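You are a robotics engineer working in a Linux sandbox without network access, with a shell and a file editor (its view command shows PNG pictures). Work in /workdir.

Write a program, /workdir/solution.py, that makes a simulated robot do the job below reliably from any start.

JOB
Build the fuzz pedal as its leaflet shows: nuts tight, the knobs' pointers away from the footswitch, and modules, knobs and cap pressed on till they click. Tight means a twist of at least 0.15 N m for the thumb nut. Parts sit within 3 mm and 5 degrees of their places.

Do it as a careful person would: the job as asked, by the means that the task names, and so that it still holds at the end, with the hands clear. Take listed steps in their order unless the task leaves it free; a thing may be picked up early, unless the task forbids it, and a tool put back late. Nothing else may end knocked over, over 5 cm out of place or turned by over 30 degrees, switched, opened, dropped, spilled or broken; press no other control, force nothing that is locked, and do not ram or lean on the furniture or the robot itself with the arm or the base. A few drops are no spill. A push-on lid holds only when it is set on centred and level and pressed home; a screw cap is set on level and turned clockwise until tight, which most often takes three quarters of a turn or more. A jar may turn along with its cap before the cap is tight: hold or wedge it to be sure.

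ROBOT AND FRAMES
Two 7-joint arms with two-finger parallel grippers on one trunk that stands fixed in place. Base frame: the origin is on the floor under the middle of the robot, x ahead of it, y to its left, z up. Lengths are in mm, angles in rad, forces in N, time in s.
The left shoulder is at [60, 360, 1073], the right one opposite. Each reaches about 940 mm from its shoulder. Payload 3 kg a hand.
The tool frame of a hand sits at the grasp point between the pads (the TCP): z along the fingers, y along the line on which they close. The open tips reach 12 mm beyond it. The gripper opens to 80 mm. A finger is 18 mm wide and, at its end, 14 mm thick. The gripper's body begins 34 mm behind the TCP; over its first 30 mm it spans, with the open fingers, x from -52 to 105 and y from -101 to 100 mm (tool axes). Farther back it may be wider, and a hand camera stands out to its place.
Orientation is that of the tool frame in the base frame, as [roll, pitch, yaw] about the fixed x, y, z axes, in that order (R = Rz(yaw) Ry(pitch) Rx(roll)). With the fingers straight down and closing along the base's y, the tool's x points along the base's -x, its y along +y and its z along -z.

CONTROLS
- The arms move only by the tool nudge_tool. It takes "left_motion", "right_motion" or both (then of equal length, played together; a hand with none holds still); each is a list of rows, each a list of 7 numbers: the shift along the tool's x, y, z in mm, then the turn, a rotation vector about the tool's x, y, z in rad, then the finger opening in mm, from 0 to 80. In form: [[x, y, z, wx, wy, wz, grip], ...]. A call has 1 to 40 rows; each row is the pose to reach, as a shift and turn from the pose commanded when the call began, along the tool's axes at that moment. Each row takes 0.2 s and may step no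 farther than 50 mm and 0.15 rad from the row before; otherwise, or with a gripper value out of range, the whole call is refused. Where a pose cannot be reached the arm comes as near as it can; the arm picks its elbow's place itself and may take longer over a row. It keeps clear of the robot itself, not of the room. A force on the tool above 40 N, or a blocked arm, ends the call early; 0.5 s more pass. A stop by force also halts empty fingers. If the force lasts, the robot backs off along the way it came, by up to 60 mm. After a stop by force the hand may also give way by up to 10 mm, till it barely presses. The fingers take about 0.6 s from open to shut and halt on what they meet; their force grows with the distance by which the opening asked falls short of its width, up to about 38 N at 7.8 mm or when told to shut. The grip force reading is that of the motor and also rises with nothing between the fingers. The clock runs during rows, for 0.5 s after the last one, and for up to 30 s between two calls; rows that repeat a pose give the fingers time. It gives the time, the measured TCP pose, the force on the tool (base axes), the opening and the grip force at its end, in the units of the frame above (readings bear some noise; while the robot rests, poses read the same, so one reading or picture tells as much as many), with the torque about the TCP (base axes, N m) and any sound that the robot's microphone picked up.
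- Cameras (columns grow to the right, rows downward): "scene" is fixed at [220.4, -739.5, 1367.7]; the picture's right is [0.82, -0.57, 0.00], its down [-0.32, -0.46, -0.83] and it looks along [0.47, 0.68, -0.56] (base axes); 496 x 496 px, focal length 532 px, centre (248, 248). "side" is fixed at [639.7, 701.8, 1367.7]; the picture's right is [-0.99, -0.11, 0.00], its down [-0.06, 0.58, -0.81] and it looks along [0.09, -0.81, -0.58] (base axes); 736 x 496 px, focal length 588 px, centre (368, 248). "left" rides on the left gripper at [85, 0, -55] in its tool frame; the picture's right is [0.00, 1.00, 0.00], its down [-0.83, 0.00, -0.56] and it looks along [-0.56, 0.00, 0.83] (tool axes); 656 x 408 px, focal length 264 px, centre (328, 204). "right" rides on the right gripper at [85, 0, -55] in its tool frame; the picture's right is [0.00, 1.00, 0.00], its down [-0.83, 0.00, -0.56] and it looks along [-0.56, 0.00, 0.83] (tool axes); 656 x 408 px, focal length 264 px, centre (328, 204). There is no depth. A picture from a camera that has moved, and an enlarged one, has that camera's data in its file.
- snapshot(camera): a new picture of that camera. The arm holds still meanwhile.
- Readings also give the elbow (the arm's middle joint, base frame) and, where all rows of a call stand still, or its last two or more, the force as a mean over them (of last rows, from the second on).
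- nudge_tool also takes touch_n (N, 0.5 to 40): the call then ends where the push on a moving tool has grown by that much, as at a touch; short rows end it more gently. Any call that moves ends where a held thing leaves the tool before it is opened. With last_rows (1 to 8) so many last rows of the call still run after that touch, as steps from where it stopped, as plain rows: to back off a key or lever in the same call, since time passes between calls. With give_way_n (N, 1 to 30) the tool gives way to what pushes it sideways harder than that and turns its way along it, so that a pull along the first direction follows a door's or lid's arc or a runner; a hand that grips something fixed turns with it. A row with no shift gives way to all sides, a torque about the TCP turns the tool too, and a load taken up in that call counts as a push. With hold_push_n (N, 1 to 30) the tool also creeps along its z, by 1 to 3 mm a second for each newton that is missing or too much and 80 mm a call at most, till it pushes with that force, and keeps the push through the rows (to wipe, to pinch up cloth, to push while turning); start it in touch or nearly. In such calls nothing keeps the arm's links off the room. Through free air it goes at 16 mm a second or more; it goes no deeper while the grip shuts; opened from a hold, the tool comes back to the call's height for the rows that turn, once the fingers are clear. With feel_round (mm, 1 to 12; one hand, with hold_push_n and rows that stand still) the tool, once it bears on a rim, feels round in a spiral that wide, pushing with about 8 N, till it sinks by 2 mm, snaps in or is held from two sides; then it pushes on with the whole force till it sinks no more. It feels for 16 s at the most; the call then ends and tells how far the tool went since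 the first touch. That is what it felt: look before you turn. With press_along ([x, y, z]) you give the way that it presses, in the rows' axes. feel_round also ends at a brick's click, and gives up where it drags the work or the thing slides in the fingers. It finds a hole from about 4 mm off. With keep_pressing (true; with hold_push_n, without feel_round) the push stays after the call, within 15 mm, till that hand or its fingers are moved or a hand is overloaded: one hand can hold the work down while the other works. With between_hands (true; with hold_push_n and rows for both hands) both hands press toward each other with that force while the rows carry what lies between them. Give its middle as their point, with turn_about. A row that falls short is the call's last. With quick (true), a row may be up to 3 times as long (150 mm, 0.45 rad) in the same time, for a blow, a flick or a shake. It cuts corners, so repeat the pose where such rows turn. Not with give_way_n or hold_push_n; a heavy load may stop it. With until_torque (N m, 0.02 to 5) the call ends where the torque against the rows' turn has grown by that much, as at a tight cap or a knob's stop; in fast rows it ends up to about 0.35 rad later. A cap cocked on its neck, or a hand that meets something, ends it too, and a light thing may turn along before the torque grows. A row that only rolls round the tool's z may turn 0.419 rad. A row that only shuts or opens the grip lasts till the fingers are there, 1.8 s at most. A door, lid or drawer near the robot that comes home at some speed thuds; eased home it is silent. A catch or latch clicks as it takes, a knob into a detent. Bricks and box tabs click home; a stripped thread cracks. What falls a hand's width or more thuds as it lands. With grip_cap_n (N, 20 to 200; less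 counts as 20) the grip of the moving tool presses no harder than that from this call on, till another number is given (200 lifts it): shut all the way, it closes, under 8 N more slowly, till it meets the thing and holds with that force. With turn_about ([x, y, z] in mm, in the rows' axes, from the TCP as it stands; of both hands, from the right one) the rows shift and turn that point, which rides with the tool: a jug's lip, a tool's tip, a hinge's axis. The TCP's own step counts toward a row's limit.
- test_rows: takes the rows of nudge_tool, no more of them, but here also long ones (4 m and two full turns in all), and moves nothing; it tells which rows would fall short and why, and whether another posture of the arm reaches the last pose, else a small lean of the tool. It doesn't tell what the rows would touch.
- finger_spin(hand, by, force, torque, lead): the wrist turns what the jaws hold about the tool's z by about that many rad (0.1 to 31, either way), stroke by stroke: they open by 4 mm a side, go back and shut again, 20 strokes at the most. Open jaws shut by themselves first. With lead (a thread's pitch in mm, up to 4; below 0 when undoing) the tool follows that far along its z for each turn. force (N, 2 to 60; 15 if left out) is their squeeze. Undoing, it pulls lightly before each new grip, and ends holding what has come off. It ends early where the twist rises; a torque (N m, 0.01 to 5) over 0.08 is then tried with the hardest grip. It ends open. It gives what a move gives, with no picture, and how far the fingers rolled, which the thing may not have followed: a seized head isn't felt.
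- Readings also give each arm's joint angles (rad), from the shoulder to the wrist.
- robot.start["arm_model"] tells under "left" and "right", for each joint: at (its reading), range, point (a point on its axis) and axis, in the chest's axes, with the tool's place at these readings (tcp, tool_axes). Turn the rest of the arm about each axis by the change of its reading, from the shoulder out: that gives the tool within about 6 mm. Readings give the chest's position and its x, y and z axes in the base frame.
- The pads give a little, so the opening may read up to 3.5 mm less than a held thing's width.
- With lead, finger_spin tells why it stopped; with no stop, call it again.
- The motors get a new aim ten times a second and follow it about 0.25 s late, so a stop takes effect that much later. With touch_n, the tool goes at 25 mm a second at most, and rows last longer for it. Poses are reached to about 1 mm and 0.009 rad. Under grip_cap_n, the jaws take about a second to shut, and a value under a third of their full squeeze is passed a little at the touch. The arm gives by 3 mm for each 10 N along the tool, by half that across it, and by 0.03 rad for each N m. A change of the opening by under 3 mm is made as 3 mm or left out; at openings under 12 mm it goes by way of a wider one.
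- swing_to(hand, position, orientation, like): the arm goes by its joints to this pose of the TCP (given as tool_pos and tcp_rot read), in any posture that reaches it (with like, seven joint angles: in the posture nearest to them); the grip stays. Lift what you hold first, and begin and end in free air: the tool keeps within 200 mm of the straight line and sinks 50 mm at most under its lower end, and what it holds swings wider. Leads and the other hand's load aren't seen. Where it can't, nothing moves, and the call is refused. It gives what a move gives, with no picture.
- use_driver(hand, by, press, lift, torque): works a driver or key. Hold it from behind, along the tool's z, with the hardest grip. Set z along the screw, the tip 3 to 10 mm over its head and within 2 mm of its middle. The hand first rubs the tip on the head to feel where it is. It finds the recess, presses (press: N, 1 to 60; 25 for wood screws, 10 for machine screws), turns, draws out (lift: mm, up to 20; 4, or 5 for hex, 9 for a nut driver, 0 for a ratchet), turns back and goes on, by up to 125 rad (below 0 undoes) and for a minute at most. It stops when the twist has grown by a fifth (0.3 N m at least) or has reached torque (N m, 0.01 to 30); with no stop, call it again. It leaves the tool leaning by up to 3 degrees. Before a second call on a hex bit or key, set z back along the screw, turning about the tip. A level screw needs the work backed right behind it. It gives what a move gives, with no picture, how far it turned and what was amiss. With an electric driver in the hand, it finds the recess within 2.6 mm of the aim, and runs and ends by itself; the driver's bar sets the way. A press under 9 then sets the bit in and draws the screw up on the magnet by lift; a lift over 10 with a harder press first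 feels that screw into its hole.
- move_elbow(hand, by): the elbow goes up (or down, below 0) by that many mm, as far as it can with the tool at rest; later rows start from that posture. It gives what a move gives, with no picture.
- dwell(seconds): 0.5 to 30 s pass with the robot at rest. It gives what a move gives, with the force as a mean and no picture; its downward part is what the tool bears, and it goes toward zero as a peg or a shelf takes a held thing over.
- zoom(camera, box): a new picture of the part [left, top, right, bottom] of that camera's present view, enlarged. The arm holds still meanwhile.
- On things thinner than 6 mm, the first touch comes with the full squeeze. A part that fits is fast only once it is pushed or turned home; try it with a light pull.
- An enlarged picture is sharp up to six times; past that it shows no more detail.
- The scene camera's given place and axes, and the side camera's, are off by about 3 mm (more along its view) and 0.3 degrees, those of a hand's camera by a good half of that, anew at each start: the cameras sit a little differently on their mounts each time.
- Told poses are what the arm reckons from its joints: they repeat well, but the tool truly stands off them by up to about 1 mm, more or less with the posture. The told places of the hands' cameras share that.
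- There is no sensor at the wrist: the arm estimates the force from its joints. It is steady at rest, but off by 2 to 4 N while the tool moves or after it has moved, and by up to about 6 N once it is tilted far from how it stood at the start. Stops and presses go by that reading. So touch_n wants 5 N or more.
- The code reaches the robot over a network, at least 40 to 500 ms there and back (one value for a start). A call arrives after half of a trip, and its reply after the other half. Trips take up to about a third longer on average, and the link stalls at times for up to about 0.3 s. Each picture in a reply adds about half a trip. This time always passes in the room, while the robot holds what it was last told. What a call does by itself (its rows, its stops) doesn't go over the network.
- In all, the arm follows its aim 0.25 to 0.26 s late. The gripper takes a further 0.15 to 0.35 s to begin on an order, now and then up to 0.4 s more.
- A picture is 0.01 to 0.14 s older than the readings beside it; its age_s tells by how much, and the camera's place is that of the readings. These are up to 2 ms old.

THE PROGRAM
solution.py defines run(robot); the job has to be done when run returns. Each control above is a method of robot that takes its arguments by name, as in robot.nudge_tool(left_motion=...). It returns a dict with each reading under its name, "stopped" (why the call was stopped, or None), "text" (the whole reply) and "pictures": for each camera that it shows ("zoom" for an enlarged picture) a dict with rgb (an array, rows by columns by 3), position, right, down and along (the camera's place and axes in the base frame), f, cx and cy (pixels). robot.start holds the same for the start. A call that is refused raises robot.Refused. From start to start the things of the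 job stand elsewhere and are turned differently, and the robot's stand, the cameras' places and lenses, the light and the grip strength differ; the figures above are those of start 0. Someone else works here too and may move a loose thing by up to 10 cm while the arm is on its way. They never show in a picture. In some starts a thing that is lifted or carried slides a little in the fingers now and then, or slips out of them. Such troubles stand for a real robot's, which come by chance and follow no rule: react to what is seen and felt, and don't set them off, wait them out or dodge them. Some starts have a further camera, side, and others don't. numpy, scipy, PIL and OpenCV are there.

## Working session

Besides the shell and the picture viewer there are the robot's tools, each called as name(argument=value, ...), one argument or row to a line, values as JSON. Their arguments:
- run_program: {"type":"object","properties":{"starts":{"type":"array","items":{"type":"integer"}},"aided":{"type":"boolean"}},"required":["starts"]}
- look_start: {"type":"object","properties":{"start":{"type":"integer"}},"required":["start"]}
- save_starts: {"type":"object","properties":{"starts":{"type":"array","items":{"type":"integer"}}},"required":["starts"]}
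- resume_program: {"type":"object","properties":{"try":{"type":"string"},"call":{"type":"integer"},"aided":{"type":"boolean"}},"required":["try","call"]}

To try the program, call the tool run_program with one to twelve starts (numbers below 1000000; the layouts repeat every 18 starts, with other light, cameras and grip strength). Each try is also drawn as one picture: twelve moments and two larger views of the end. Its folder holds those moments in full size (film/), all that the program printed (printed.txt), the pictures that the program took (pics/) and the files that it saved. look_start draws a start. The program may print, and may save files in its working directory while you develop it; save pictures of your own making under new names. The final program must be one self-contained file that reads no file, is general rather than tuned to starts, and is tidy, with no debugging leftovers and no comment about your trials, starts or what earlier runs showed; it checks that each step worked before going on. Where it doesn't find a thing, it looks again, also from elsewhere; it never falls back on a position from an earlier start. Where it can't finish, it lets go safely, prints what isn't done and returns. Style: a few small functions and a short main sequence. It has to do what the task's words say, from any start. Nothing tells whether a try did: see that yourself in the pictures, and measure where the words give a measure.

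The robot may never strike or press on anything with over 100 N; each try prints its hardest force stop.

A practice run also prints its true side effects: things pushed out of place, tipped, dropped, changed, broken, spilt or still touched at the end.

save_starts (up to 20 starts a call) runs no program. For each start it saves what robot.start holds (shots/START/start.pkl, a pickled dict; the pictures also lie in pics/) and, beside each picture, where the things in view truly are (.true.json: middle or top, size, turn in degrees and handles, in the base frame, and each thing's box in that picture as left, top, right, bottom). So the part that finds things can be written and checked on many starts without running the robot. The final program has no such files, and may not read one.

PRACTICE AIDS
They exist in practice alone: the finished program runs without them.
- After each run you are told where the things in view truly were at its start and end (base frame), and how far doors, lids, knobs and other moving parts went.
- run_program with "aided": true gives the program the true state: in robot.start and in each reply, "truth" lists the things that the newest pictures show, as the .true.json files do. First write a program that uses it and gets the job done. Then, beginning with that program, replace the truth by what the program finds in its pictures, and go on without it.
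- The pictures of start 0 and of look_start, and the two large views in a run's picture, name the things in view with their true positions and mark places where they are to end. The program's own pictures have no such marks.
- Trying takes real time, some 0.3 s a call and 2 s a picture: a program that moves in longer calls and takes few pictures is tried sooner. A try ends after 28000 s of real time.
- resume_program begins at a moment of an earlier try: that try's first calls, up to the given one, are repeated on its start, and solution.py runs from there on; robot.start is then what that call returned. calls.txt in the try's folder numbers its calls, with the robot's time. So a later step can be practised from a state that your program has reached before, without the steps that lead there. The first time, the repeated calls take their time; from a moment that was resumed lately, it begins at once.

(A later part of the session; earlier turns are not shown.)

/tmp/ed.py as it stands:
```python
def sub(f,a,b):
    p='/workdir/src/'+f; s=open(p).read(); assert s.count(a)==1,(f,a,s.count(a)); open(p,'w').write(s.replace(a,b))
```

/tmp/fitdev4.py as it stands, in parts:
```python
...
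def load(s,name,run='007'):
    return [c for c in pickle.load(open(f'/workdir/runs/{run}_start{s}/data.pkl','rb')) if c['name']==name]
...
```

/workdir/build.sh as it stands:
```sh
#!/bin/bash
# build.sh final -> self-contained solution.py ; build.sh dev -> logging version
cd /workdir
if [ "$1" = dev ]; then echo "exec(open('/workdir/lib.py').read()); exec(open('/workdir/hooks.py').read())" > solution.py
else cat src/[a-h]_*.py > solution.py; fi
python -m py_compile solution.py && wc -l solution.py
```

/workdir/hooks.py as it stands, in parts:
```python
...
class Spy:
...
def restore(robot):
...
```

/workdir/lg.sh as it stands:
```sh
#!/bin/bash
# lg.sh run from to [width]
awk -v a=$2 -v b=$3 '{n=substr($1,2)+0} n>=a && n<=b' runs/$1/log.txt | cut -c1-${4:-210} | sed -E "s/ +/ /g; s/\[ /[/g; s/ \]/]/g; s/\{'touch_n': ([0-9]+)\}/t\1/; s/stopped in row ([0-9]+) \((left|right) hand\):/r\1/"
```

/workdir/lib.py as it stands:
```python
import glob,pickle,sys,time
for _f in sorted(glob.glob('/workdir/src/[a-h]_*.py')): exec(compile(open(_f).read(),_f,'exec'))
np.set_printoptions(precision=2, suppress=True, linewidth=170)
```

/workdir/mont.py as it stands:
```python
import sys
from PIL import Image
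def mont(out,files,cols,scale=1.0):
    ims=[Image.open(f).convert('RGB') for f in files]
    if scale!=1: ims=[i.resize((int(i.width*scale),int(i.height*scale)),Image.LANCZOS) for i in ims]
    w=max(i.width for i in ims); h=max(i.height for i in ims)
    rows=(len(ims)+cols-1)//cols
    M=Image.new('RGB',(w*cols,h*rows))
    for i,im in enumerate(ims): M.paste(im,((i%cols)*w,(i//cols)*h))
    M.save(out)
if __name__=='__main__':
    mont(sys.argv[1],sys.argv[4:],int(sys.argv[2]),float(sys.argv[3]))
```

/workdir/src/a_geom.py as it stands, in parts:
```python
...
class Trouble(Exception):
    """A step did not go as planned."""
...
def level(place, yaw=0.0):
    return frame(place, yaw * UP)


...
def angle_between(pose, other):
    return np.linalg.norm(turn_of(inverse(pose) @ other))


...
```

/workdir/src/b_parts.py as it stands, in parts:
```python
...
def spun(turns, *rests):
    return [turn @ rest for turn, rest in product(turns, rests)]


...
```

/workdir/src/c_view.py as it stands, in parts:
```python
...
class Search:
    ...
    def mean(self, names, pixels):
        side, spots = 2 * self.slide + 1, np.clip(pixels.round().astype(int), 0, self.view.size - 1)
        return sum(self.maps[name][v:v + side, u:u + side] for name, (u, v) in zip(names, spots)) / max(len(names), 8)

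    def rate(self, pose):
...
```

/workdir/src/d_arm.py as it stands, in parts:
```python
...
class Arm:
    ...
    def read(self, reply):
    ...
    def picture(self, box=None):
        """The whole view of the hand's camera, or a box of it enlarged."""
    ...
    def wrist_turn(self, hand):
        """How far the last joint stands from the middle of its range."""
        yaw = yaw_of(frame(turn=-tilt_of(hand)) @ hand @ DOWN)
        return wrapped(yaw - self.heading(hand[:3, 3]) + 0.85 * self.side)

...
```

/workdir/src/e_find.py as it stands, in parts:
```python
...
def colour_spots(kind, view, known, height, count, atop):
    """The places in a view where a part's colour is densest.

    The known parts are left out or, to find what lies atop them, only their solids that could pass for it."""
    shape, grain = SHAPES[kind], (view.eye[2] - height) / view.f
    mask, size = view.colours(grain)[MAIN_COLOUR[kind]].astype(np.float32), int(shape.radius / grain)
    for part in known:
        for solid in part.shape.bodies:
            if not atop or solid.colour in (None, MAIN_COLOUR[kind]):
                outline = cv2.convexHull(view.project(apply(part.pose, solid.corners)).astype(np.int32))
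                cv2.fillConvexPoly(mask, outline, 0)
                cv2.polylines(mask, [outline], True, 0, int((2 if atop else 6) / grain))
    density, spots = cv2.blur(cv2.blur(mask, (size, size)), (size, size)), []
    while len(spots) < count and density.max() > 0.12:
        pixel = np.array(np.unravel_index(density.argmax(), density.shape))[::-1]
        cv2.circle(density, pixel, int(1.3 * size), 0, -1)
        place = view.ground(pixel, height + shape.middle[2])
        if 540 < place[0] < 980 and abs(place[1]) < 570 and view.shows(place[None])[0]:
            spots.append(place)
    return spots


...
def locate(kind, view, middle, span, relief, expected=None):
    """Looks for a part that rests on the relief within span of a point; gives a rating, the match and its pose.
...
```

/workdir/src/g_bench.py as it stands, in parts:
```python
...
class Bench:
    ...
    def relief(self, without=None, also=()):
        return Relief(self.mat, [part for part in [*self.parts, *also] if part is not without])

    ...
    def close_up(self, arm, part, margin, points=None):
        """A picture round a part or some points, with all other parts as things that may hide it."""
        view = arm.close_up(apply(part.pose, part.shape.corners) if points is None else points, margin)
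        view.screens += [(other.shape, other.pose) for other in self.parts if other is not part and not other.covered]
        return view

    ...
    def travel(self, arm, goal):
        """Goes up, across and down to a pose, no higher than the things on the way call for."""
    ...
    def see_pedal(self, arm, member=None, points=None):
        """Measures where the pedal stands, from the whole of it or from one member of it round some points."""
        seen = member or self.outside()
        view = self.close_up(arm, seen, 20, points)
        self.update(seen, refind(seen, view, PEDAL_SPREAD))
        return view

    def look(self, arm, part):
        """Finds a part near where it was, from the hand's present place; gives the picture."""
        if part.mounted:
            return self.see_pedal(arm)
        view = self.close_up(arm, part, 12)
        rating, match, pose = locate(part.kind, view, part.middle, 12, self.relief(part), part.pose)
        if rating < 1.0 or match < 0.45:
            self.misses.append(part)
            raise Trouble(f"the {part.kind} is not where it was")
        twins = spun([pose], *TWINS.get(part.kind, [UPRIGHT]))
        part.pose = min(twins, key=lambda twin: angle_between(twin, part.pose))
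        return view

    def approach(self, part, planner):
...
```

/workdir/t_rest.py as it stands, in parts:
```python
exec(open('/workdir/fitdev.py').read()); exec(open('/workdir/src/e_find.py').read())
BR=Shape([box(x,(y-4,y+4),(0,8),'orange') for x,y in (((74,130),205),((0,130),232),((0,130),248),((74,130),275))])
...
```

```bash
cd /workdir; sed -n 17,48p runs/042_start57/calls.txt | cut -c1-150; ls runs/042_start57/pics | tr '\n' ' ' | cut -c1-700; grep -n "restore" -A3 hooks.py | head
```

```text
17 41.7 s nudge_tool
18 46.4 s nudge_tool
19 48.6 s nudge_tool
20 48.7 s zoom
21 50.2 s nudge_tool
22 52.2 s nudge_tool
23 52.4 s zoom
24 53.9 s nudge_tool
25 55.8 s nudge_tool
26 56.8 s nudge_tool
27 58.0 s nudge_tool
28 60.3 s nudge_tool
29 61.6 s nudge_tool
30 63.2 s nudge_tool
31 65.3 s nudge_tool
32 67.0 s nudge_tool
33 68.8 s nudge_tool
34 71.3 s nudge_tool
35 71.5 s zoom
36 73.2 s nudge_tool
37 74.8 s nudge_tool
38 79.5 s nudge_tool
39 80.9 s nudge_tool
40 81.2 s snapshot
41 81.4 s zoom
42 81.6 s zoom
43 81.8 s zoom
44 82.0 s zoom
45 87.0 s nudge_tool
46 87.1 s snapshot
47 87.3 s zoom
48 87.5 s zoom
000_left.json 000_left.png 000_right.json 000_right.png 000_scene.json 000_scene.png 000_side.json 000_side.png 004_zoom.json 004_zoom.png 005_left.json 005_left.png 006_zoom.json 006_zoom.png 007_zoom.json 007_zoom.png 008_zoom.json 008_zoom.png 009_zoom.json 009_zoom.png 013_zoom.json 013_zoom.png 014_right.json 014_right.png 015_zoom.json 015_zoom.png 016_zoom.json 016_zoom.png 017_zoom.json 017_zoom.png 018_zoom.json 018_zoom.png 024_zoom.json 024_zoom.png 027_zoom.json 027_zoom.png 042_zoom.json 042_zoom.png 049_left.json 049_left.png 050_zoom.json 050_zoom.png 051_zoom.json 051_zoom.png 052_zoom.json 052_zoom.png 053_zoom.json 053_zoom.png 056_right.json 056_right.png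 057_zoom.json 057
105:def restore(robot):
106-    t=robot.start.get('time_s',0)
107-    if not t: return None
108-    here=np.array([robot.start[n+'_tool_pos'] for n in('left','right')])
--
123:    robot=Spy(robot); b=restore(robot)
124-    if b is not None:
125-        Bench=lambda r: b
126-        done=[p for p in b.parts if p.mounted]; base=inverse(b.first('case').pose); inner=attempt
```

```bash
cd /workdir; python - <<'E'
exec(open('/tmp/ed.py').read())
sub('g_bench.py','''        """Finds a part near where it was, from the hand's present place; gives the picture."""
        if part.mounted:
            return self.see_pedal(arm)
        view = self.close_up(arm, part, 12)
        rating, match, pose = locate(part.kind, view, part.middle, 12, self.relief(part), part.pose)
        if rating < 1.0 or match < 0.45:
            self.misses.append(part)
            raise Trouble(f"the {part.kind} is not where it was")
        twins = spun([pose], *TWINS.get(part.kind, [UPRIGHT]))
        part.pose = min(twins, key=lambda twin: angle_between(twin, part.pose))
        return view
''','''        """Finds a part near where it was, from the hand's place or else from another side; gives the picture."""
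        if part.mounted:
            return self.see_pedal(arm)
        for turn in (0, np.copysign(1.3, arm.wrist_turn(arm.pose))):
            if turn:
                self.travel(arm, arm.pose @ level((0, 0, 0), turn))
            view = self.close_up(arm, part, 12)
            rating, match, pose = locate(part.kind, view, part.middle, 12, self.relief(part), part.pose)
            if rating > 1.0 and match > 0.45:
                twins = spun([pose], *TWINS.get(part.kind, [UPRIGHT]))
                part.pose = min(twins, key=lambda twin: angle_between(twin, part.pose))
                return view
        self.misses.append(part)
        raise Trouble(f"the {part.kind} is not where it was")
''')
sub('e_find.py','''        if 540 < place[0] < 980 and''','''        if 555 < place[0] < 980 and''')
s=open('hooks.py').read()
s=s.replace("""    robot=Spy(robot); b=restore(robot)
""","""    robot=Spy(robot); b=restore(robot)
    if b is None and robot.start.get('time_s',0):
        old=pickle.load(open('/workdir/shots/3/start.pkl','rb')); robot.start={**old,**robot.start,'pictures':old['pictures']}
""")
open('hooks.py','w').write(s)
E
./build.sh dev; grep -n "def approach" -A14 src/g_bench.py
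```

```text
1 solution.py
121:    def approach(self, part, planner):
122-        """Brings a hand over a part and plans anew with what it sees there; gives the plan and the picture."""
123-        plan = required(planner() or cheapest(picks(self, part, Relief(self.mat, []))), f"the {part.kind} is out of reach")
124-        if plan.arm.elbow_drift > 0.9:
125-            plan.arm.park()
126-        for _ in range(4):
127-            arm = plan.arm
128-            arm.opening = opening_for(part, plan.grasp)
129-            self.travel(arm, shifted(part.pose @ plan.grasp.pose, 65 * UP))
130-            view, plan = self.look(arm, part), planner()
131-            if not plan or plan.arm is arm and angle_between(arm.pose, part.pose @ plan.grasp.pose) < 0.5:
132-                return plan, view
133-        raise Trouble(f"no steady way to take the {part.kind}")
134-
135-    def take(self, part, planner):
```

resume_program(
  try="042_start57",
  call=39,
  aided=true,
)

```text
start 57: the program crashed; ended at 246 s after 98 calls; force stops 0; side effects: none; picture: runs/045_start57/film.png
truly, at the start (base frame, mm): nine volt battery middle [698.0, 376.0, 757.0], turned -147.0 degrees; circuit board middle [854.0, 343.0, 775.0], turned -135.0 degrees; pedal lid middle [817.0, -184.0, 767.0], turned 37.0 degrees; red clipping module middle [630.0, 139.0, 754.0], turned 81.0 degrees; yellow clipping module middle [727.0, 262.0, 754.0], turned 64.0 degrees; thumb nut middle [711.0, -30.0, 754.0], turned 177.0 degrees; thumb nut middle [612.0, -92.0, 754.0], turned 177.0 degrees; pedal knob middle [619.0, -160.0, 756.0], turned 164.0 degrees; pedal knob middle [643.0, -196.0, 756.0], turned 103.0 degrees; pedal knob middle [642.0, -288.0, 756.0], turned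 94.0 degrees; footswitch cap middle [611.0, -7.0, 754.0], turned -132.0 degrees; pedal board middle [753.0, 36.0, 748.0], turned -90.0 degrees; pedal case middle [808.0, 36.0, 776.0], turned -90.0 degrees
truly, at the end (base frame, mm): nine volt battery middle [660.0, 53.0, 763.0], turned -90.0 degrees; circuit board middle [853.0, 343.0, 775.0], turned -132.0 degrees; pedal lid middle [817.0, -184.0, 767.0], turned 37.0 degrees; red clipping module middle [635.0, 173.0, 757.0], turned 150.0 degrees; yellow clipping module middle [727.0, 262.0, 754.0], turned 64.0 degrees; thumb nut middle [694.0, 125.0, 754.0], turned 143.0 degrees; thumb nut middle [612.0, -92.0, 754.0], turned 177.0 degrees; pedal knob middle [619.0, -160.0, 756.0], turned 163.0 degrees; pedal knob middle [643.0, -196.0, 756.0], turned 103.0 degrees; pedal knob middle [642.0, -288.0, 756.0], turned 94.0 degrees; footswitch cap middle [668.0, -87.0, 754.0], turned -141.0 degrees; pedal case middle [690.0, 15.0, 776.0], turned -90.0 degrees; pedal board middle [753.0, 36.0, 748.0], turned -90.0 degrees
80 TROUBLE the left hand did not get where it was to go attempt>mount>put_in>insert>travel>rise>go>required
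Traceback (most recent call last):
  File "<string>", line 134, in run
  File "/workdir/src/h_job.py", line 203, in run
    attempt(bench, mount, *to_mount[0])
    ~~~~~~~^^^^^^^^^^^^^^^^^^^^^^^^^^^^
  File "<string>", line 97, in attempt
  File "/workdir/src/h_job.py", line 189, in attempt
    bench.survey()
    ~~~~~~~~~~~~^^
  File "<string>", line 78, in survey
  File "/workdir/src/g_bench.py", line 77, in survey
    found = find_parts(kind, missing, views, self.mat, self.parts, self.misses)
  File "/workdir/src/e_find.py", line 123, in find_parts
    rating, _, pose = locate(kind, view, spot, max(10, 0.45 * shape.radius), relief)
                      ~~~~~~^^^^^^^^^^^^^^^^^^^^^^^^^^^^^^^^^^^^^^^^^^^^^^^^^^^^^^^^
  File "<string>", line 73, in locate
  File "/workdir/src/e_find.py", line 83, in locate
    propped = search.prop(pose, relief)
  File "/workdir/src/c_view.py", line 183, in prop
    rating, pose = self.best(relief.support(self.shape, turned(pose, yaw * UP)) for yaw in (-0.06, 0, 0.06))
                   ~~~~~~~~~^^^^^^^^^^^^^^^^^^^^^^^^^^^^^^^^^^^^^^^^^^^^^^^^^^^^^^^^^^^^^^^^^^^^^^^^^^^^^^^^
  File "/workdir/src/c_view.py", line 169, in best
    return max(map(self.rate, poses), key=lambda entry: entry[0])
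  File "/workdir/src/c_view.py", line 164, in rate
    best = np.unravel_index((edges + 0.25 * colours).argmax(), edges.shape)
                                                               ^^^^^^^^^^^
AttributeError: 'float' object has no attribute 'shape'
```

```bash
cd /workdir; ./lg.sh 045_start57 0 100 200 | grep -v "^\[[0-9]* [0-9]*s\] \(case\|lid\|board\|battery\|red\|yellow\|cap\|knob\) " | head -120
```

```text
[1 82s] l 3 [640.4 239.4 1060.3] e [0.4 -0.6 0.3] [1. -0. 1.] F [-0.5 -0.9 -1.3] g 80.0 80.0 q 
[8 89s] r 21 [640.3 -240.3 1060.2] e [0.3 -0.3 0.2] [3. 3. -1.] F [0.6 -3.7 -0.9] g 80.0 80.0 q [0.1 -0. 0.1 -0.4 0.2 -2.6]
[14 89s] SURVEY mat [752.76 34.52 747.14] yaw -0.1 lean 0.0
[14 89s] nut [611.21 -92.53 752.96] yaw 12.8 lean 0.2 
[14 89s] nut [694.46 122.78 753.91] yaw 22.1 lean 0.1 
[14 89s] TAKE red [630.17 137.53 754.75]
[15 115s] r 21 [540.04 -429.97 999.88] e [0.04 0.03 -0.12] [-1. 2. 0.] F [-0.5 0.3 -2.1] g 80.0 80.0 q [-0.1 -0.1 -0. -0. 0.9 -1.3]
[16 120s] l 20 [627.14 155.03 869.35] e [-0.6 0.01 0.43] [-5. 3. -0.] F [1.3 3.4 -0.1] g 22.0 22.0 q [0.7 0.4 -0.3 0.1 0. -0.3]
[17 122s] l 6 [624.94 138.73 830.25] e [-0.32 0.51 -0.42] [5. 7. -3.] F [-0.4 0.2 -0.3] g 22.0 22.0 q 
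[18 122s] locate red r 2.40 m 0.98 z [-1. 0.2 -0.] [638.76 136.97 753.97] yaw 170.6 lean 90.4 d [-0.78 0.97 -0.85] [0. -0. -0.] | T [-0.6 -0.5 -0.1] yaw 171 tilt 90
[19 124s] l 3 [623.77 139.17 810.08] e [-0.71 -0.11 0.26] [-0. 5. 1.] F [0.7 1.4 -0.4] g 22.0 22.0 q 
[20 126s] l 6 [624.27 139.67 784.38] e [-0.21 0.39 -0.44] [-0. 5. 1.] F [0.2 2.4 0.2] g 22.0 22.0 t10 q 
[21 126s] fit red m 0.98 [638.6 137.06 754.12] yaw 170.6 lean 90.1 d [-0.16 0.09 0.2] [-0. 0.3 -0.] | T [-0.8 -0.4 0.1] yaw 171 tilt 90
[22 128s] l 4 [624.07 139.76 777.09] e [-0.31 0.39 0.05] [1. 0. 1.] F [0.9 0. -0.3] g 22.0 22.0 t8 q 
[23 130s] l 7 [624.07 139.26 764.99] e [-0.31 -0.11 -0.05] [1. 0. 1.] F [0.3 1.2 -0.4] g 22.0 22.0 t8 q 
[24 131s] l 2 [624.07 139.16 764.99] e [0. -0.1 0.] [0. 0. 0.] F [0.4 1.2 -0.4] g 0.0 15.2 q 
[24 131s] TOOK left w 16 cost 1.69 tilt 0.42 aside [632.99 169.73 747.14] yaw -120.0 lean 0.0
[25 132s] l 3 [624.07 139.46 778.59] e [0. 0.3 -0.43] [0. 0. 0.] F [-2.1 0.2 -0.6] g 0.0 15.2 q 
[26 137s] l 19 [638.17 177.46 778.89] e [0.52 0.17 -0.13] [-1. -1. -4.] F [-1.5 0.6 -0.7] g 0.0 15.2 q [-0. 0.8 0.2 0.7 1.2 0.7]
[27 138s] l 3 [638.27 177.36 776.19] e [0.62 0.07 0.01] [-2. -2. -3.] F [-1.3 0.7 0.3] g 0.0 15.2 q 
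[28 140s] l 5 [637.47 176.96 769.59] e [-0.18 -0.33 0.41] [-2. -2. 5.] F [0.1 0.4 0.4] g 0.0 15.2 t9 q 
[29 142s] l 9 [637.67 177.46 766.59] e [0.02 0.17 3.41] [-2. -2. 5.] F [0.6 0.6 2.1] g 0.0 15.2 t7 r6 TOUCH q 
[30 143s] l 2 [637.57 177.46 766.59] e [-0.1 0. 0.] [0. 0. -0.] F [0.4 0.5 1.8] g 23.2 23.2 q 
[31 145s] l 6 [636.97 177.56 791.69] e [-0.6 0.1 0.1] [0. 0. -0.] F [-0.7 1.6 -0.1] g 23.2 23.2 q 
[31 145s] TAKE case [808.39 34.04 776.35]
[32 146s] l 3 [636.67 177.66 811.89] e [-0.3 0.1 -0.12] [0. 0. -0.] F [0.6 1.8 -2.3] g 9.2 10.0 q 
[33 151s] l 20 [723.47 66.86 842.89] e [-0.37 -0.36 -0.15] [3. 4. -4.] F [-1.8 1.7 -1.4] g 9.2 10.0 q [0.2 0.9 0.3 -0. 0.9 -0.6]
[34 153s] l 8 [749.47 33.26 852.39] e [-0.51 -0.83 0.01] [3. -2. 2.] F [0.4 0.3 0.7] g 9.2 10.0 q 
[35 153s] refind case m 0.77/2 [807.65 35.17 748.27] yaw -0.1 lean 0.1 d [-0.74 1.18 -0.13] [0. 0. -0.] | T [-0.4 -0.8 0.2] yaw 0 tilt 0
[36 156s] l 3 [749.03 34.74 832.34] e [-0.21 -0.55 0.07] [2. -2. 4.] F [-0.8 1.7 0.6] g 9.2 10.0 q 
[37 158s] l 6 [749.43 35.44 806.74] e [0.19 0.15 -0.53] [2. 0. -5.] F [0.7 0.4 -0.7] g 9.2 10.0 t10 q 
[38 158s] fit case m 0.74 [807.66 35.3 748.24] yaw 0.0 lean 0.1 d [0.01 0.12 -0.03] [0. 0. 0.1] | T [-0.3 -0.7 0.2] yaw 0 tilt 0
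[39 159s] l 4 [748.89 34.65 798.73] e [-0.37 -0.67 -0.51] [2. -2. 1.] F [0. 1.2 0.8] g 9.2 10.0 t8 q 
[40 161s] l 6 [748.69 34.75 787.43] e [-0.57 -0.57 0.19] [2. -2. 1.] F [1.1 0.9 1.6] g 9.2 10.0 t8 q 
[41 163s] l 2 [748.69 34.85 787.63] e [0. 0.1 0.2] [0. -0. -1.] F [1.2 1.5 2.] g 0.0 3.2 q 
[41 163s] TOOK left w 3.2 cost 0.01 tilt 0.00 final
[42 169s] l 22 [631.59 12.45 787.43] e [-0.01 0.45 0.19] [1. -2. 1.] F [3.4 1.5 0.2] g 0.0 3.2 t25 q 
[43 170s] l 2 [631.59 12.45 787.43] e [0. 0. 0.] [0. 0. -0.] F [1.9 1.1 -0.6] g 11.2 11.2 q 
[44 173s] l 9 [631.89 13.05 842.53] e [0.3 0.6 0.1] [0. 0. -0.] F [0.6 -0.1 -1.5] g 11.2 11.2 q [0.3 0.7 0.3 -0.3 0.8 -0.9]
[45 173s] refind case m 0.82/2 [689.97 13.82 748.45] yaw 0.2 lean 0.0 d [-0.03 1.82 0.05] [0. 0. 0.2] | T [-0. -0.2 0.4] yaw 0 tilt 0
[45 173s] CHECKPOINT mountbattery real 151s
[45 173s] TAKE battery [697.45 375.82 755.53]
[46 177s] l 11 [699. 375.73 834.76] e [1.41 0.12 -0.22] [-4. 2. -1.] F [0.7 1. 0.] g 32.4 32.4 q [-0.1 0.6 0.1 -0.1 0.7 -1.]
[47 177s] locate battery r 2.12 m 0.98 z [-0. 0. 1.] [697.95 375.24 747.71] yaw -57.3 lean 0.3 d [-0.22 0.56 0.72] [-0. -0. -0.] | T [-0.8 0.4 -0.7] yaw -57 tilt 0
[48 178s] l 3 [698.24 376.2 814.71] e [0.87 0.01 -0.99] [-0. 2. -5.] F [1.7 1.2 -0.2] g 32.4 32.4 q 
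[49 181s] l 6 [698.44 375.7 790.51] e [1.07 -0.49 -0.19] [-0. 2. -5.] F [0.2 -0.2 1.2] g 32.4 32.4 t10 q 
[50 181s] fit battery m 0.97 [697.9 375.29 747.81] yaw -57.3 lean 0.3 d [-0.04 0.05 0.1] [-0. 0.1 -0.] | T [-0.8 0.4 -0.6] yaw -57 tilt 0
[51 182s] l 4 [697.65 375.83 782.6] e [0.28 -0.41 -0.21] [-1. 0. -4.] F [0.8 0.8 -0.5] g 32.4 32.4 t8 q 
[52 184s] l 6 [697.95 376.23 770.7] e [0.58 -0.01 -0.11] [-2. 1. 5.] F [0.2 0.5 0.2] g 32.4 32.4 t8 q 
[53 185s] l 2 [697.85 376.23 770.7] e [-0.1 0. 0.] [-0. -0. 0.] F [0.1 0.5 0.1] g 0.0 26.0 q 
[53 185s] TOOK left w 26.4 cost 0.05 tilt 0.01 final
[54 185s] refind battery m 0.97/1 [698.22 375.28 747.9] yaw -57.4 lean 0.5 d [0.52 0.21 0.02] [-0.3 -0. -0.] | T [-0.5 0.4 -0.6] yaw -57 tilt 0
[55 187s] l 7 [697.14 375.93 834.77] e [-0.5 -0.1 -0.47] [-0. 0. 0.] F [-0.8 2.3 -0.7] g 0.0 26.0 q 
[56 190s] l 10 [659.74 51.33 834.87] e [0.45 -0.17 -0.37] [-2. -2. -5.] F [0.3 0.4 -0.9] g 0.0 26.0 q [0.5 0.7 0. -0. 0.8 0.5]
[57 190s] refind battery m 0.99/1 [660.42 51.52 811.99] yaw 0.1 lean 0.4 d [-0.13 -0. 0.01] [0.3 -0.3 0.1] | T [-1.9 -0.5 -0.5] yaw 0 tilt 1
[58 190s] refind case m 0.86/2 [690.03 13.99 748.41] yaw 0.3 lean 0.0 d [0.07 0.17 -0.03] [0. 0. 0.1] | T [0. -0. 0.4] yaw 0 tilt 0
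[59 192s] l 4 [660.06 51.69 821.29] e [0.55 -0.01 -0.] [1. 5. 3.] F [-1.3 0.6 -1.5] g 0.0 26.0 q 
[60 195s] l 9 [659.86 51.49 794.19] e [0.35 -0.21 -0.1] [1. 3. 3.] F [0.5 0.9 -0.3] g 0.0 26.0 t8 q 
[61 195s] refind battery m 0.76/2 [660.3 51.54 771.33] yaw 0.1 lean 0.1 d [-0.02 0.01 0.01] [-0. -0.1 -0.] | T [-2. -0.5 -0.1] yaw 0 tilt 1
[62 195s] refind case m 0.79/2 [689.64 13.98 748.16] yaw 0.3 lean 0.1 d [-0.38 -0.02 -0.26] [0. 0. -0.] | T [-0.3 -0. 0.1] yaw 0 tilt 0
[63 198s] l 6 [659.29 51.81 787.07] e [0.1 0.12 0.03] [-0. 3. -4.] F [0.3 1.2 -0.3] g 0.0 26.0 t8 q 
[64 203s] l 21 [659.09 51.61 776.37] e [-0.1 -0.08 2.33] [-0. -5. 1.] F [0.3 0.8 0.8] g 0.0 26.0 t6 r21 TOUCH q 
[64 203s] INSERTED battery [0.02 -0.08 -0.67] yaw 0.1 lean 0.3
[65 204s] l 2 [658.99 51.11 776.77] e [-0.1 -0.5 0.4] [-0. -0. 0.] F [-0.2 -0.5 0.1] g 30.0 29.6 q 
[66 206s] l 8 [659.29 51.71 821.37] e [0.3 0.6 -0.4] [-0. -0. 0.] F [-0.2 2. -2.2] g 30.0 30.0 q 
[67 208s] l 3 [658.89 51.61 822.47] e [0.17 -0.2 0.27] [-0. -3. 4.] F [0.6 -0.3 -1.7] g 30.0 30.0 q 
[68 208s] refind case m 0.86/2 [689.53 14.69 748.14] yaw -0.2 lean 0.1 d [-0.1 0.72 -0.02] [-0. 0. -0.4] | T [-0.4 -0.3 0.1] yaw 0 tilt 0
[69 208s] refind battery m 0.98/1 [658.68 52.22 754.66] yaw -0.3 lean 0.0 d [-1.22 -0.53 0.48] [-0. -0.1 -0.1] | T [-2.6 -0.8 0.2] yaw 0 tilt 0
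[69 208s] CHECKPOINT mountboard real 195s
[69 208s] TAKE board [854. 341.78 776.27]
[70 210s] l 3 [659.24 51.39 823.93] e [0.2 -0.1 0.12] [-0. -0. 0.] F [0.6 -0.2 -1.7] g 24.0 24.0 q 
[71 213s] l 10 [826.64 369.19 841.03] e [0.06 0.22 0.15] [1. 1. -2.] F [-0.5 1.3 0.2] g 24.0 24.0 q [-0.1 1. 0.2 -0. 1. -0.8]
[72 213s] locate board r 1.92 m 0.87 z [0. 0.1 1.] [852.89 341.7 753.69] yaw -44.3 lean 6.7 d [-0.04 1.45 -0.6] [0. -0. 0.] | T [-0. -0.8 0.7] yaw -44 tilt 7
[73 215s] l 3 [826.55 369.79 820.77] e [0.16 -0.48 0.26] [-2. -2. 2.] F [1.5 0.7 1.] g 24.0 24.0 q 
[74 217s] l 6 [826.45 369.99 795.57] e [0.06 -0.28 0.06] [-2. -2. 2.] F [0.2 0.5 1.5] g 24.0 24.0 t10 q 
[75 217s] fit board m 0.86 [853.01 341.76 753.67] yaw -44.3 lean 6.7 d [0.15 0.06 -0.02] [-0. 0.1 0.] | T [0.1 -0.7 0.6] yaw -44 tilt 7
[76 219s] l 5 [826.79 370.15 787.41] e [0.26 -0.18 -0.1] [-4. -2. 1.] F [0.2 0.8 0.4] g 24.0 24.0 t8 q 
[77 221s] l 6 [826.59 370.25 776.11] e [0.06 -0.08 0.6] [4. 3. 0.] F [-1.3 1.7 1.4] g 24.0 24.0 t8 q 
[78 222s] l 2 [826.49 370.25 776.21] e [-0.1 0. 0.1] [-1. 1. -1.] F [-1.6 1.8 1.4] g 0.0 17.2 q 
[78 222s] TOOK left w 18 cost 0.16 tilt 0.11 final
[79 222s] refind board m 0.82/2 [853. 341.76 753.83] yaw -44.3 lean 6.9 d [-0.04 -0.11 0.01] [-0.2 -0.1 -0.1] | T [0.1 -0.7 0.8] yaw -45 tilt 7
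[80 225s] l 7 [826.44 370.17 838.04] e [0. -0.2 -0.04] [1. -1. 2.] F [1. -0.5 -1.6] g 0.0 0.0 r7 the held thing left the tool q 
[80 225s] TROUBLE the left hand did not get where it was to go attempt>mount>put_in>insert>travel>rise>go>required
[81 226s] l 2 [826.44 370.17 838.04] e [0. 0. 0.] [0. -0. 0.] F [0.9 -0.4 -1.5] g 0.0 0.0 q 
[82 228s] l 2 [826.44 370.17 838.04] e [0. 0. 0.] [0. -0. 0.] F [0.9 -0.3 -1.5] g 8.0 8.0 q 
[83 230s] l 6 [826.34 370.07 862.94] e [-0.1 -0.1 -0.1] [0. -0. 0.] F [0.2 1. -1.9] g 8.0 8.0 q 
[84 231s] l 4 [826.14 369.77 899.64] e [-0.2 -0.3 -0.36] [0. -0. 0.] F [0.9 2.1 -1.2] g 8.0 8.0 q 
[85 233s] l 5 [826.34 370.07 959.94] e [0.2 0.3 -0.06] [-1. -2. -2.] F [-1.1 1. -0.4] g 80.0 80.0 q 
[86 237s] l 20 [664.44 257.97 1047.04] e [0.13 1.01 0.09] [1. -3. -3.] F [1. 1.7 -1.3] g 80.0 80.0 q [-0.4 0.1 0.5 -0.3 0.3 -2.4]
[87 239s] l 5 [639.44 240.17 1060.24] e [-0.56 0.17 0.24] [2. -0. 1.] F [-0.3 0.6 -2.1] g 80.0 80.0 q 
[93 245s] r 21 [640.44 -239.27 1058.98] e [0.44 0.73 -1.02] [-2. 4. -3.] F [-0.1 -4.4 0.4] g 80.0 80.0 q [0.1 -0. 0.1 -0.4 0.3 -2.6]
```

```bash
cd /workdir; python - <<'E'
exec(open('/tmp/ed.py').read())
sub('c_view.py','''        return sum(self.maps[name][v:v + side, u:u + side] for name, (u, v) in zip(names, spots)) / max(len(names), 8)
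''','''        windows = (self.maps[name][v:v + side, u:u + side] for name, (u, v) in zip(names, spots))
        return sum(windows, np.zeros((side, side), np.float32)) / max(len(names), 8)
''')
E
grep -n "max(\|min(" src/*.py | grep -v "np\.\|\.max(\|\.min(" | cut -c1-170
```

```text
src/a_geom.py:116:        count = max(1, round(length / step))
src/c_view.py:21:        return self.f / max((point - self.eye) @ self.pose[:3, 2], 1.0)
src/c_view.py:33:        smooth = cv2.GaussianBlur(self.rgb, (0, 0), max(0.4 / factor, 0.3))
src/c_view.py:96:            offsets, contrast = view.edge_offsets(pixels, normals, max(1.5, reach * scale))
src/c_view.py:98:            weight = strength * sharp / (1 + (offsets / max(0.6, 0.4 * reach * scale)) ** 2) ** 2
src/c_view.py:99:            weight *= 60 / max(len(points), 120) / grain ** 2
src/c_view.py:106:            matches.append(strength * near @ sharp / max(sharp.sum(), 20))
src/c_view.py:109:    return fitted, min(matches, default=0)
src/c_view.py:113:    return max((fit(shape, guess, *details) for guess in guesses), key=lambda result: result[1])
src/c_view.py:135:        _, pose = max(options, key=lambda option: option[0])
src/c_view.py:143:        self.shape, self.grain = shape, max(0.7, shape.radius / 45)
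src/c_view.py:170:        return max(map(self.rate, poses), key=lambda entry: entry[0])
src/d_arm.py:151:        return tilt + max(0, stretch - 685) / 100 + 0.1 * max(0, turn - 1.5)
src/d_arm.py:210:        self.grip(min(80, self.gap + by))
src/d_arm.py:230:        angle = max(0, min(angle, self.roll_range[1] - 0.15 - self.roll))
src/e_find.py:55:    return min(match - 0.4, 0.2) * min(1.5, 3 * abs(unit(view.eye - pose[:3, 3]) @ pose[:3, 2]))
src/e_find.py:64:            pose, match = fit(shape, pose, [view], spread_on(uneven), max(2.0, shape.radius / 20))
src/e_find.py:69:        return max(options, key=lambda option: option[0])
src/e_find.py:99:    for spans, enough in (([4], 0.9), ([min(24, 0.6 * part.shape.radius), 4], 0.52)):
src/e_find.py:123:                rating, _, pose = locate(kind, view, spot, max(10, 0.45 * shape.radius), relief)
src/f_plan.py:10:    return min(plans, key=lambda plan: plan.cost, default=None)
src/f_plan.py:68:            change = 0.1 * min(angle_between(arm.pose, hand), 1) if arm is bench.active else 0.15
src/f_plan.py:99:                yield plan._replace(cost=plan.cost + 3 * max(0, lean), goal=goal)
src/f_plan.py:117:    spots = spots[relief.under(spots, int(min(part.shape.radius + 16, 40))) < spots[:, 2] + 1]
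src/f_plan.py:181:    return min(routes, key=lambda route: sum(part.shape.radius + 20 for part in in_the_way(bench, route)))
src/g_bench.py:72:            view = min(views, key=lambda view: abs(view.eye[1] - pedal.middle[1]))
src/g_bench.py:90:        points = [PALM.filling, finger_points(max(arm.opening, arm.gap))]
src/g_bench.py:93:        needed = max(pose[2, 3] + 8 - relief.clearance(apply(pose, points), 8)
src/g_bench.py:96:        arm.go(shifted(goal, max(0, needed - goal[2, 3]) * UP))
src/g_bench.py:116:                part.pose = min(twins, key=lambda twin: angle_between(twin, part.pose))
src/h_job.py:114:        if arm.screw(min(4.8, arm.roll_range[1] - 0.8 - arm.roll), 0.4) and arm.screw(0.7, 0.05):
```

resume_program(
  try="042_start57",
  call=39,
  aided=true,
)

```text
start 57: the program ran to its end; ended at 1023 s after 489 calls; force stops 1, the hardest at 40 N; side effects: none; picture: runs/046_start57/film.png
truly, at the start (base frame, mm): nine volt battery middle [698.0, 376.0, 757.0], turned -147.0 degrees; circuit board middle [854.0, 343.0, 775.0], turned -135.0 degrees; pedal lid middle [817.0, -184.0, 767.0], turned 37.0 degrees; red clipping module middle [630.0, 139.0, 754.0], turned 81.0 degrees; yellow clipping module middle [727.0, 262.0, 754.0], turned 64.0 degrees; thumb nut middle [711.0, -30.0, 754.0], turned 177.0 degrees; thumb nut middle [612.0, -92.0, 754.0], turned 177.0 degrees; pedal knob middle [619.0, -160.0, 756.0], turned 164.0 degrees; pedal knob middle [643.0, -196.0, 756.0], turned 103.0 degrees; pedal knob middle [642.0, -288.0, 756.0], turned 94.0 degrees; footswitch cap middle [611.0, -7.0, 754.0], turned -132.0 degrees; pedal board middle [753.0, 36.0, 748.0], turned -90.0 degrees; pedal case middle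 [808.0, 36.0, 776.0], turned -90.0 degrees
truly, at the end (base frame, mm): nine volt battery middle [778.0, 73.0, 763.0], turned -90.0 degrees; circuit board middle [809.0, 36.0, 782.0], turned -90.0 degrees; pedal lid middle [808.0, 36.0, 798.0], turned -90.0 degrees; red clipping module middle [823.0, 57.0, 771.0], turned -90.0 degrees; yellow clipping module middle [823.0, 15.0, 771.0], turned 90.0 degrees; thumb nut middle [809.0, -25.0, 797.0], turned 104.0 degrees; thumb nut middle [810.0, 96.0, 797.0], turned 171.0 degrees; pedal knob middle [847.0, 77.0, 801.0], turned -89.0 degrees; pedal knob middle [847.0, -7.0, 801.0], turned -90.0 degrees; pedal knob middle [847.0, 35.0, 801.0], turned -90.0 degrees; footswitch cap middle [770.0, 36.0, 801.0], turned -143.0 degrees
real 1374s
```

```bash
cd /workdir; cat solution.py | head -3; grep -n "TAKE\|TOOK\|NO WAY\|TROUBLE\|INSERTED\|locate nut" runs/046_start57/log.txt | cut -c1-190 | grep -i "nut\|TROUBLE\|aside"; python mont.py v/a.jpg 3 0.7 $(ls runs/046_start57/o/*nut.jpg | head -11) $(ls runs/046_start57/pics/*zoom.png | tail -1)
```

```text
exec(open('/workdir/lib.py').read()); exec(open('/workdir/hooks.py').read())
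27:[24 129s] TOOK left w 16 cost 1.69 tilt 0.42 aside [633.01 169.78 747.02] yaw -120.0 lean 0.0
153:[134 320s] TOOK left w 16 cost 1.54 tilt 0.43 aside [618.06 199.8  766.02] yaw 0.0 lean 180.0
196:[171 379s] TOOK left w 16 cost 1.53 tilt 0.42 aside [723.16 259.63 747.02] yaw 90.0 lean 0.0
246:[216 456s] TOOK left w 16 cost 1.54 tilt 0.43 aside [693.09 214.68 766.02] yaw 0.0 lean 180.0
310:[271 546s] TAKE nut [611.22 -92.43 752.77]
312:[273 550s]   locate nut r 2.49 m 0.82 z [-0.  0.  1.] [612.95 -91.54 747.01] yaw 12.1 lean 0.1 d [1.72 0.89 0.74] [-0. -0.  0.] | T [ 0.9  0.5 -0.5] yaw -93 tilt 0
331:[290 575s] INSERTED nut [-0.26  0.79  4.51] yaw 0.1 lean 0.4
349:[306 663s] TAKE nut [694.46 122.89 753.86]
353:[310 672s]   locate nut r 2.52 m 0.86 z [-0. -0.  1.] [693.85 124.27 748.11] yaw 8.1 lean 0.0 d [-0.61  1.38  0.74] [-0.  0. -0.] | T [-0.2 -0.7  0.6] yaw -127 tilt 0
360:[316 681s] TOOK left w 24.2 cost 0.25 tilt 0.15 aside [692.96 139.68 747.03] yaw -0.0 lean 0.0
368:[323 692s] TAKE nut [692.96 139.68 753.52]
370:[325 694s]   locate nut r 2.53 m 0.86 z [-0.  0.  1.] [694.03 139.63 748.18] yaw 21.1 lean 0.1 d [ 1.06 -0.04  1.15] [-0.  0.  0.] | T [ 0.  -0.4  0.7] yaw -144 tilt 0
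389:[342 718s] INSERTED nut [ 0.19 -0.31  5.82] yaw -0.1 lean 0.2
505:[443 945s] TOOK right w 24.1 cost 0.23 tilt 0.15 aside [ 662.57 -100.27  747.03] yaw -0.0 lean 0.0
```

View /workdir/v/a.jpg

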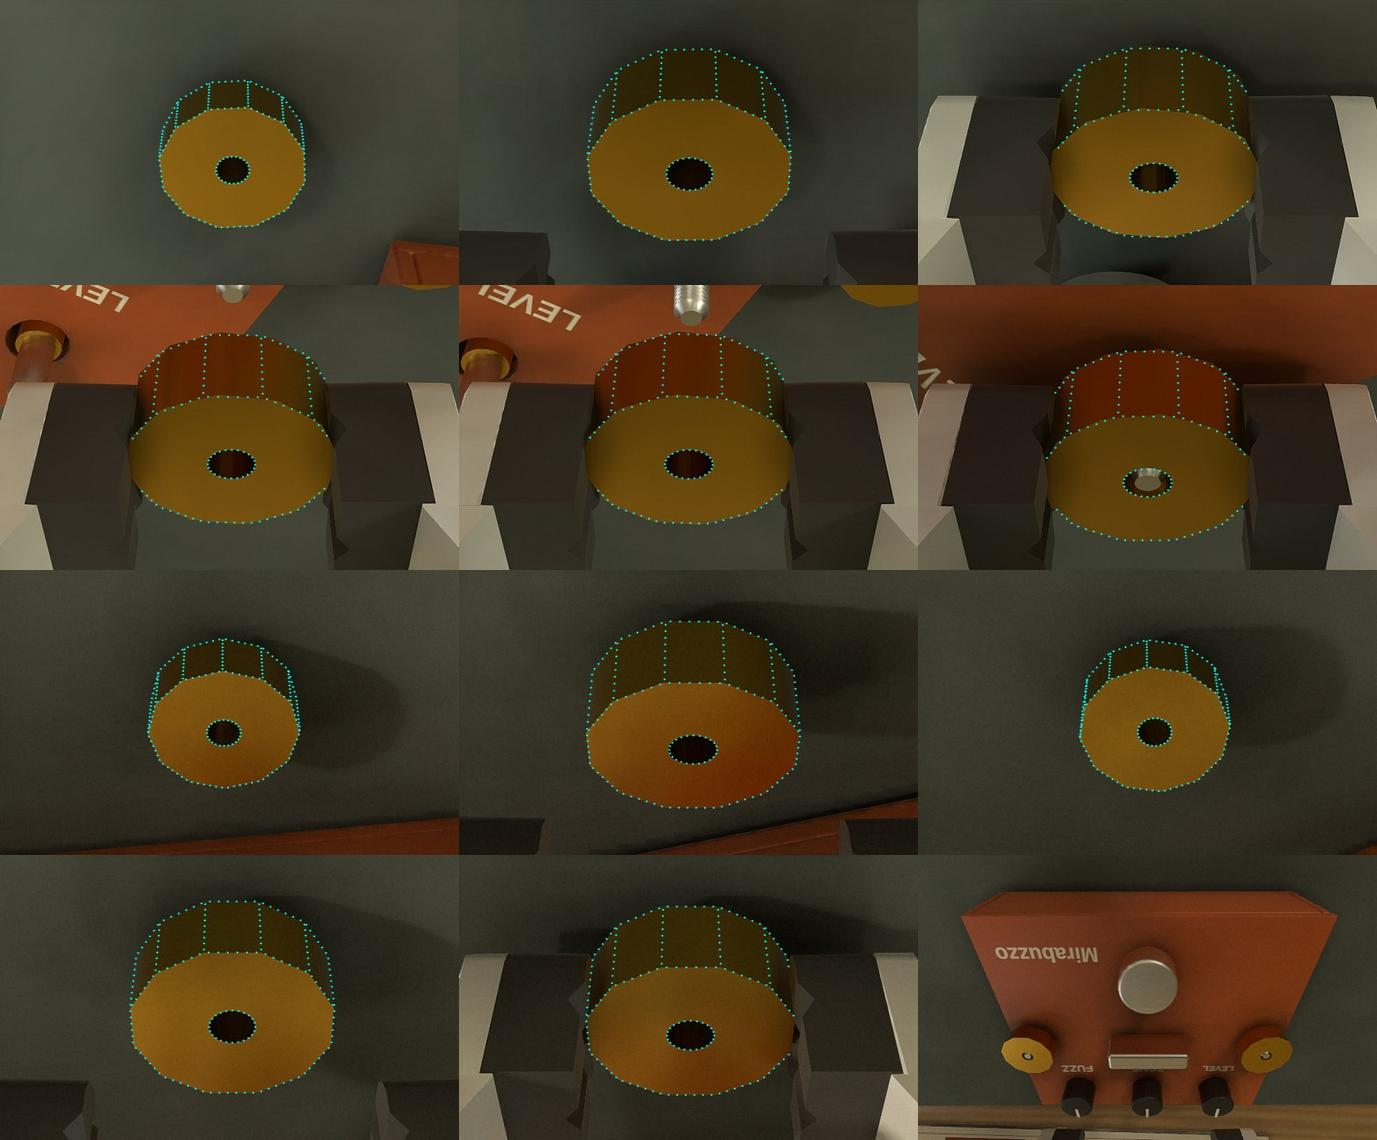

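```bash
cd /workdir; sed -n 330,380p runs/042_start57/calls.txt | cut -c1-60 | tr '\n' ';'; ls runs/042_start57/pics/*.png | awk -F/ '{print $NF}' | tr '\n' ' ' | cut -c1000-2600; ls -t cp | head -14
```

```text
330 592.7 s nudge_tool;331 594.6 s nudge_tool;332 596.1 s nudge_tool;333 596.2 s zoom;334 598.2 s nudge_tool;335 602.6 s nudge_tool;336 602.8 s zoom;337 603.2 s zoom;338 604.9 s nudge_tool;339 606.3 s nudge_tool;340 606.4 s zoom;341 606.9 s zoom;342 608.9 s nudge_tool;343 616.2 s nudge_tool;344 618.2 s nudge_tool;345 620.5 s nudge_tool;346 621.7 s nudge_tool;347 621.8 s zoom;348 622.3 s zoom;349 624.8 s nudge_tool;350 624.9 s zoom;351 626.3 s nudge_tool;352 628.3 s nudge_tool;353 628.5 s zoom;354 630.2 s nudge_tool;355 632.1 s nudge_tool;356 633.2 s nudge_tool;357 633.3 s zoom;358 635.2 s nudge_tool;359 636.2 s nudge_tool;360 637.7 s nudge_tool;361 639.5 s nudge_tool;362 641.0 s nudge_tool;363 642.4 s nudge_tool;364 647.1 s nudge_tool;365 649.5 s nudge_tool;366 649.6 s snapshot;367 649.8 s zoom;368 650.0 s zoom;369 650.2 s zoom;370 650.5 s zoom;371 655.4 s nudge_tool;372 655.5 s snapshot;373 655.8 s zoom;374 656.0 s zoom;375 656.2 s zoom;376 656.4 s zoom;377 669.4 s nudge_tool;378 674.0 s nudge_tool;379 676.3 s nudge_tool;380 676.4 s zoom;om.png 249_zoom.png 252_zoom.png 253_zoom.png 256_zoom.png 257_zoom.png 264_zoom.png 265_zoom.png 268_zoom.png 269_zoom.png 277_zoom.png 280_zoom.png 293_zoom.png 296_zoom.png 300_zoom.png 303_zoom.png 304_zoom.png 307_zoom.png 309_zoom.png 315_zoom.png 325_zoom.png 328_zoom.png 341_zoom.png 344_zoom.png 348_zoom.png 351_zoom.png 352_zoom.png 355_zoom.png 356_zoom.png 366_zoom.png 369_zoom.png 373_zoom.png 376_zoom.png 377_zoom.png 381_zoom.png 382_zoom.png 388_zoom.png 389_zoom.png 391_zoom.png 394_zoom.png 398_zoom.png 408_right.png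 409_zoom.png 410_zoom.png 411_zoom.png 412_zoom.png 414_left.png 415_zoom.png 416_zoom.png 417_zoom.png 418_zoom.png 423_zoom.png 426_zoom.png 430_zoom.png 433_zoom.png 434_zoom.png 437_zoom.png 438_zoom.png 461_zoom.png 466_zoom.png 469_zoom.png 481_zoom.png 484_zoom.png 488_zoom.png 491_zoom.png 492_zoom.png 496_zoom.png 497_zoom.png 513_zoom.png 518_zoom.png 521_zoom.png 525_zoom.png 528_zoom.png 529_zoom.png 532_zoom.png 533_zoom.png 541_zoom.png 542_zoom.png 547_zoom.png 550_zoom.png 554_zoom.png 558_zoom.png 559_zoom.png 562_zoom.png 563_zoom.png 571_zoom.png 572_zoom.png 576_zoom.png 579_zoom.png 583_zoom.png 587_zoom.png 588_zoom.png 591_zoom.png 592_zoom.png 600_zoom.png 601_zoom.png 609_zoom.png 610_zoom.png 612_zoom.png 615_zoom.png 627_zoom.png 630_zoom.png 634_zoom.png 637_zoom.png 638_zoom.png 641_zoom.png 642_zoom.png 652_zoom.png 655_zoom.png 662_zoom.png 
slide_pedal_472_989.7.pkl
mountcap_435_929.7.pkl
mountknob_409_887.6.pkl
mountknob_381_839.2.pkl
mountknob_356_800.1.pkl
mountnut_306_663.4.pkl
mountnut_271_546.5.pkl
mountlid_245_503.1.pkl
mountyellow_163_367.4.pkl
mountred_94_244.9.pkl
mountboard_69_205.5.pkl
mountbattery_45_170.3.pkl
mountboard_69_207.7.pkl
mountbattery_45_172.7.pkl
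```

```bash
cd /workdir; echo /workdir/cp/mountnut_271_546.5.pkl > force.txt
```

```text
(no output)
```

resume_program(
  try="042_start57",
  call=365,
  aided=true,
)

```text
start 57: the program ran to its end; ended at 940 s after 112 calls; force stops 4, the hardest at 47 N; side effects: none; picture: runs/047_start57/film.png
truly, at the start (base frame, mm): nine volt battery middle [698.0, 376.0, 757.0], turned -147.0 degrees; circuit board middle [854.0, 343.0, 775.0], turned -135.0 degrees; pedal lid middle [817.0, -184.0, 767.0], turned 37.0 degrees; red clipping module middle [630.0, 139.0, 754.0], turned 81.0 degrees; yellow clipping module middle [727.0, 262.0, 754.0], turned 64.0 degrees; thumb nut middle [711.0, -30.0, 754.0], turned 177.0 degrees; thumb nut middle [612.0, -92.0, 754.0], turned 177.0 degrees; pedal knob middle [619.0, -160.0, 756.0], turned 164.0 degrees; pedal knob middle [643.0, -196.0, 756.0], turned 103.0 degrees; pedal knob middle [642.0, -288.0, 756.0], turned 94.0 degrees; footswitch cap middle [611.0, -7.0, 754.0], turned -132.0 degrees; pedal board middle [753.0, 36.0, 748.0], turned -90.0 degrees; pedal case middle [808.0, 36.0, 776.0], turned -90.0 degrees
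truly, at the end (base frame, mm): nine volt battery middle [731.0, -192.0, 770.0], turned -78.0 degrees; circuit board middle [712.0, 44.0, 770.0], turned 156.0 degrees; pedal lid middle [833.0, -188.0, 767.0], turned 35.0 degrees; red clipping module middle [636.0, 174.0, 757.0], turned 150.0 degrees; yellow clipping module middle [727.0, 262.0, 754.0], turned 64.0 degrees; thumb nut middle [694.0, 125.0, 754.0], turned 143.0 degrees; thumb nut middle [612.0, -92.0, 754.0], turned 177.0 degrees; pedal knob middle [619.0, -160.0, 756.0], turned 163.0 degrees; pedal knob middle [642.0, -196.0, 756.0], turned 103.0 degrees; pedal knob middle [642.0, -288.0, 756.0], turned 94.0 degrees; footswitch cap middle [668.0, -87.0, 754.0], turned -141.0 degrees; pedal case middle [764.0, -223.0, 790.0], turned -78.0 degrees
289 TROUBLE the lid is not seen where it should be attempt>mount>put_in>fetch>draw_pedal_near>shift_pedal>slide_pedal>take>approach>look>see_pedal>refind>required
308 TROUBLE the lid is not seen where it should be attempt>mount>put_in>fetch>draw_pedal_near>shift_pedal>slide_pedal>take>approach>look>see_pedal>refind>required
325 TROUBLE the lid is not seen where it should be attempt>mount>put_in>fetch>draw_pedal_near>shift_pedal>slide_pedal>take>approach>look>see_pedal>refind>required
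342 TROUBLE the lid is not seen where it should be attempt>mount>put_in>fetch>draw_pedal_near>shift_pedal>slide_pedal>take>approach>look>see_pedal>refind>required
362 TROUBLE the lid is not seen where it should be attempt>mount>put_in>fetch>draw_pedal_near>shift_pedal>slide_pedal>take>approach>look>see_pedal>refind>required
379 TROUBLE the lid is not seen where it should be run>attempt
Stopped: the lid is not seen where it should be. Not done: nut, nut, knob, knob, knob, cap
real 741s
```

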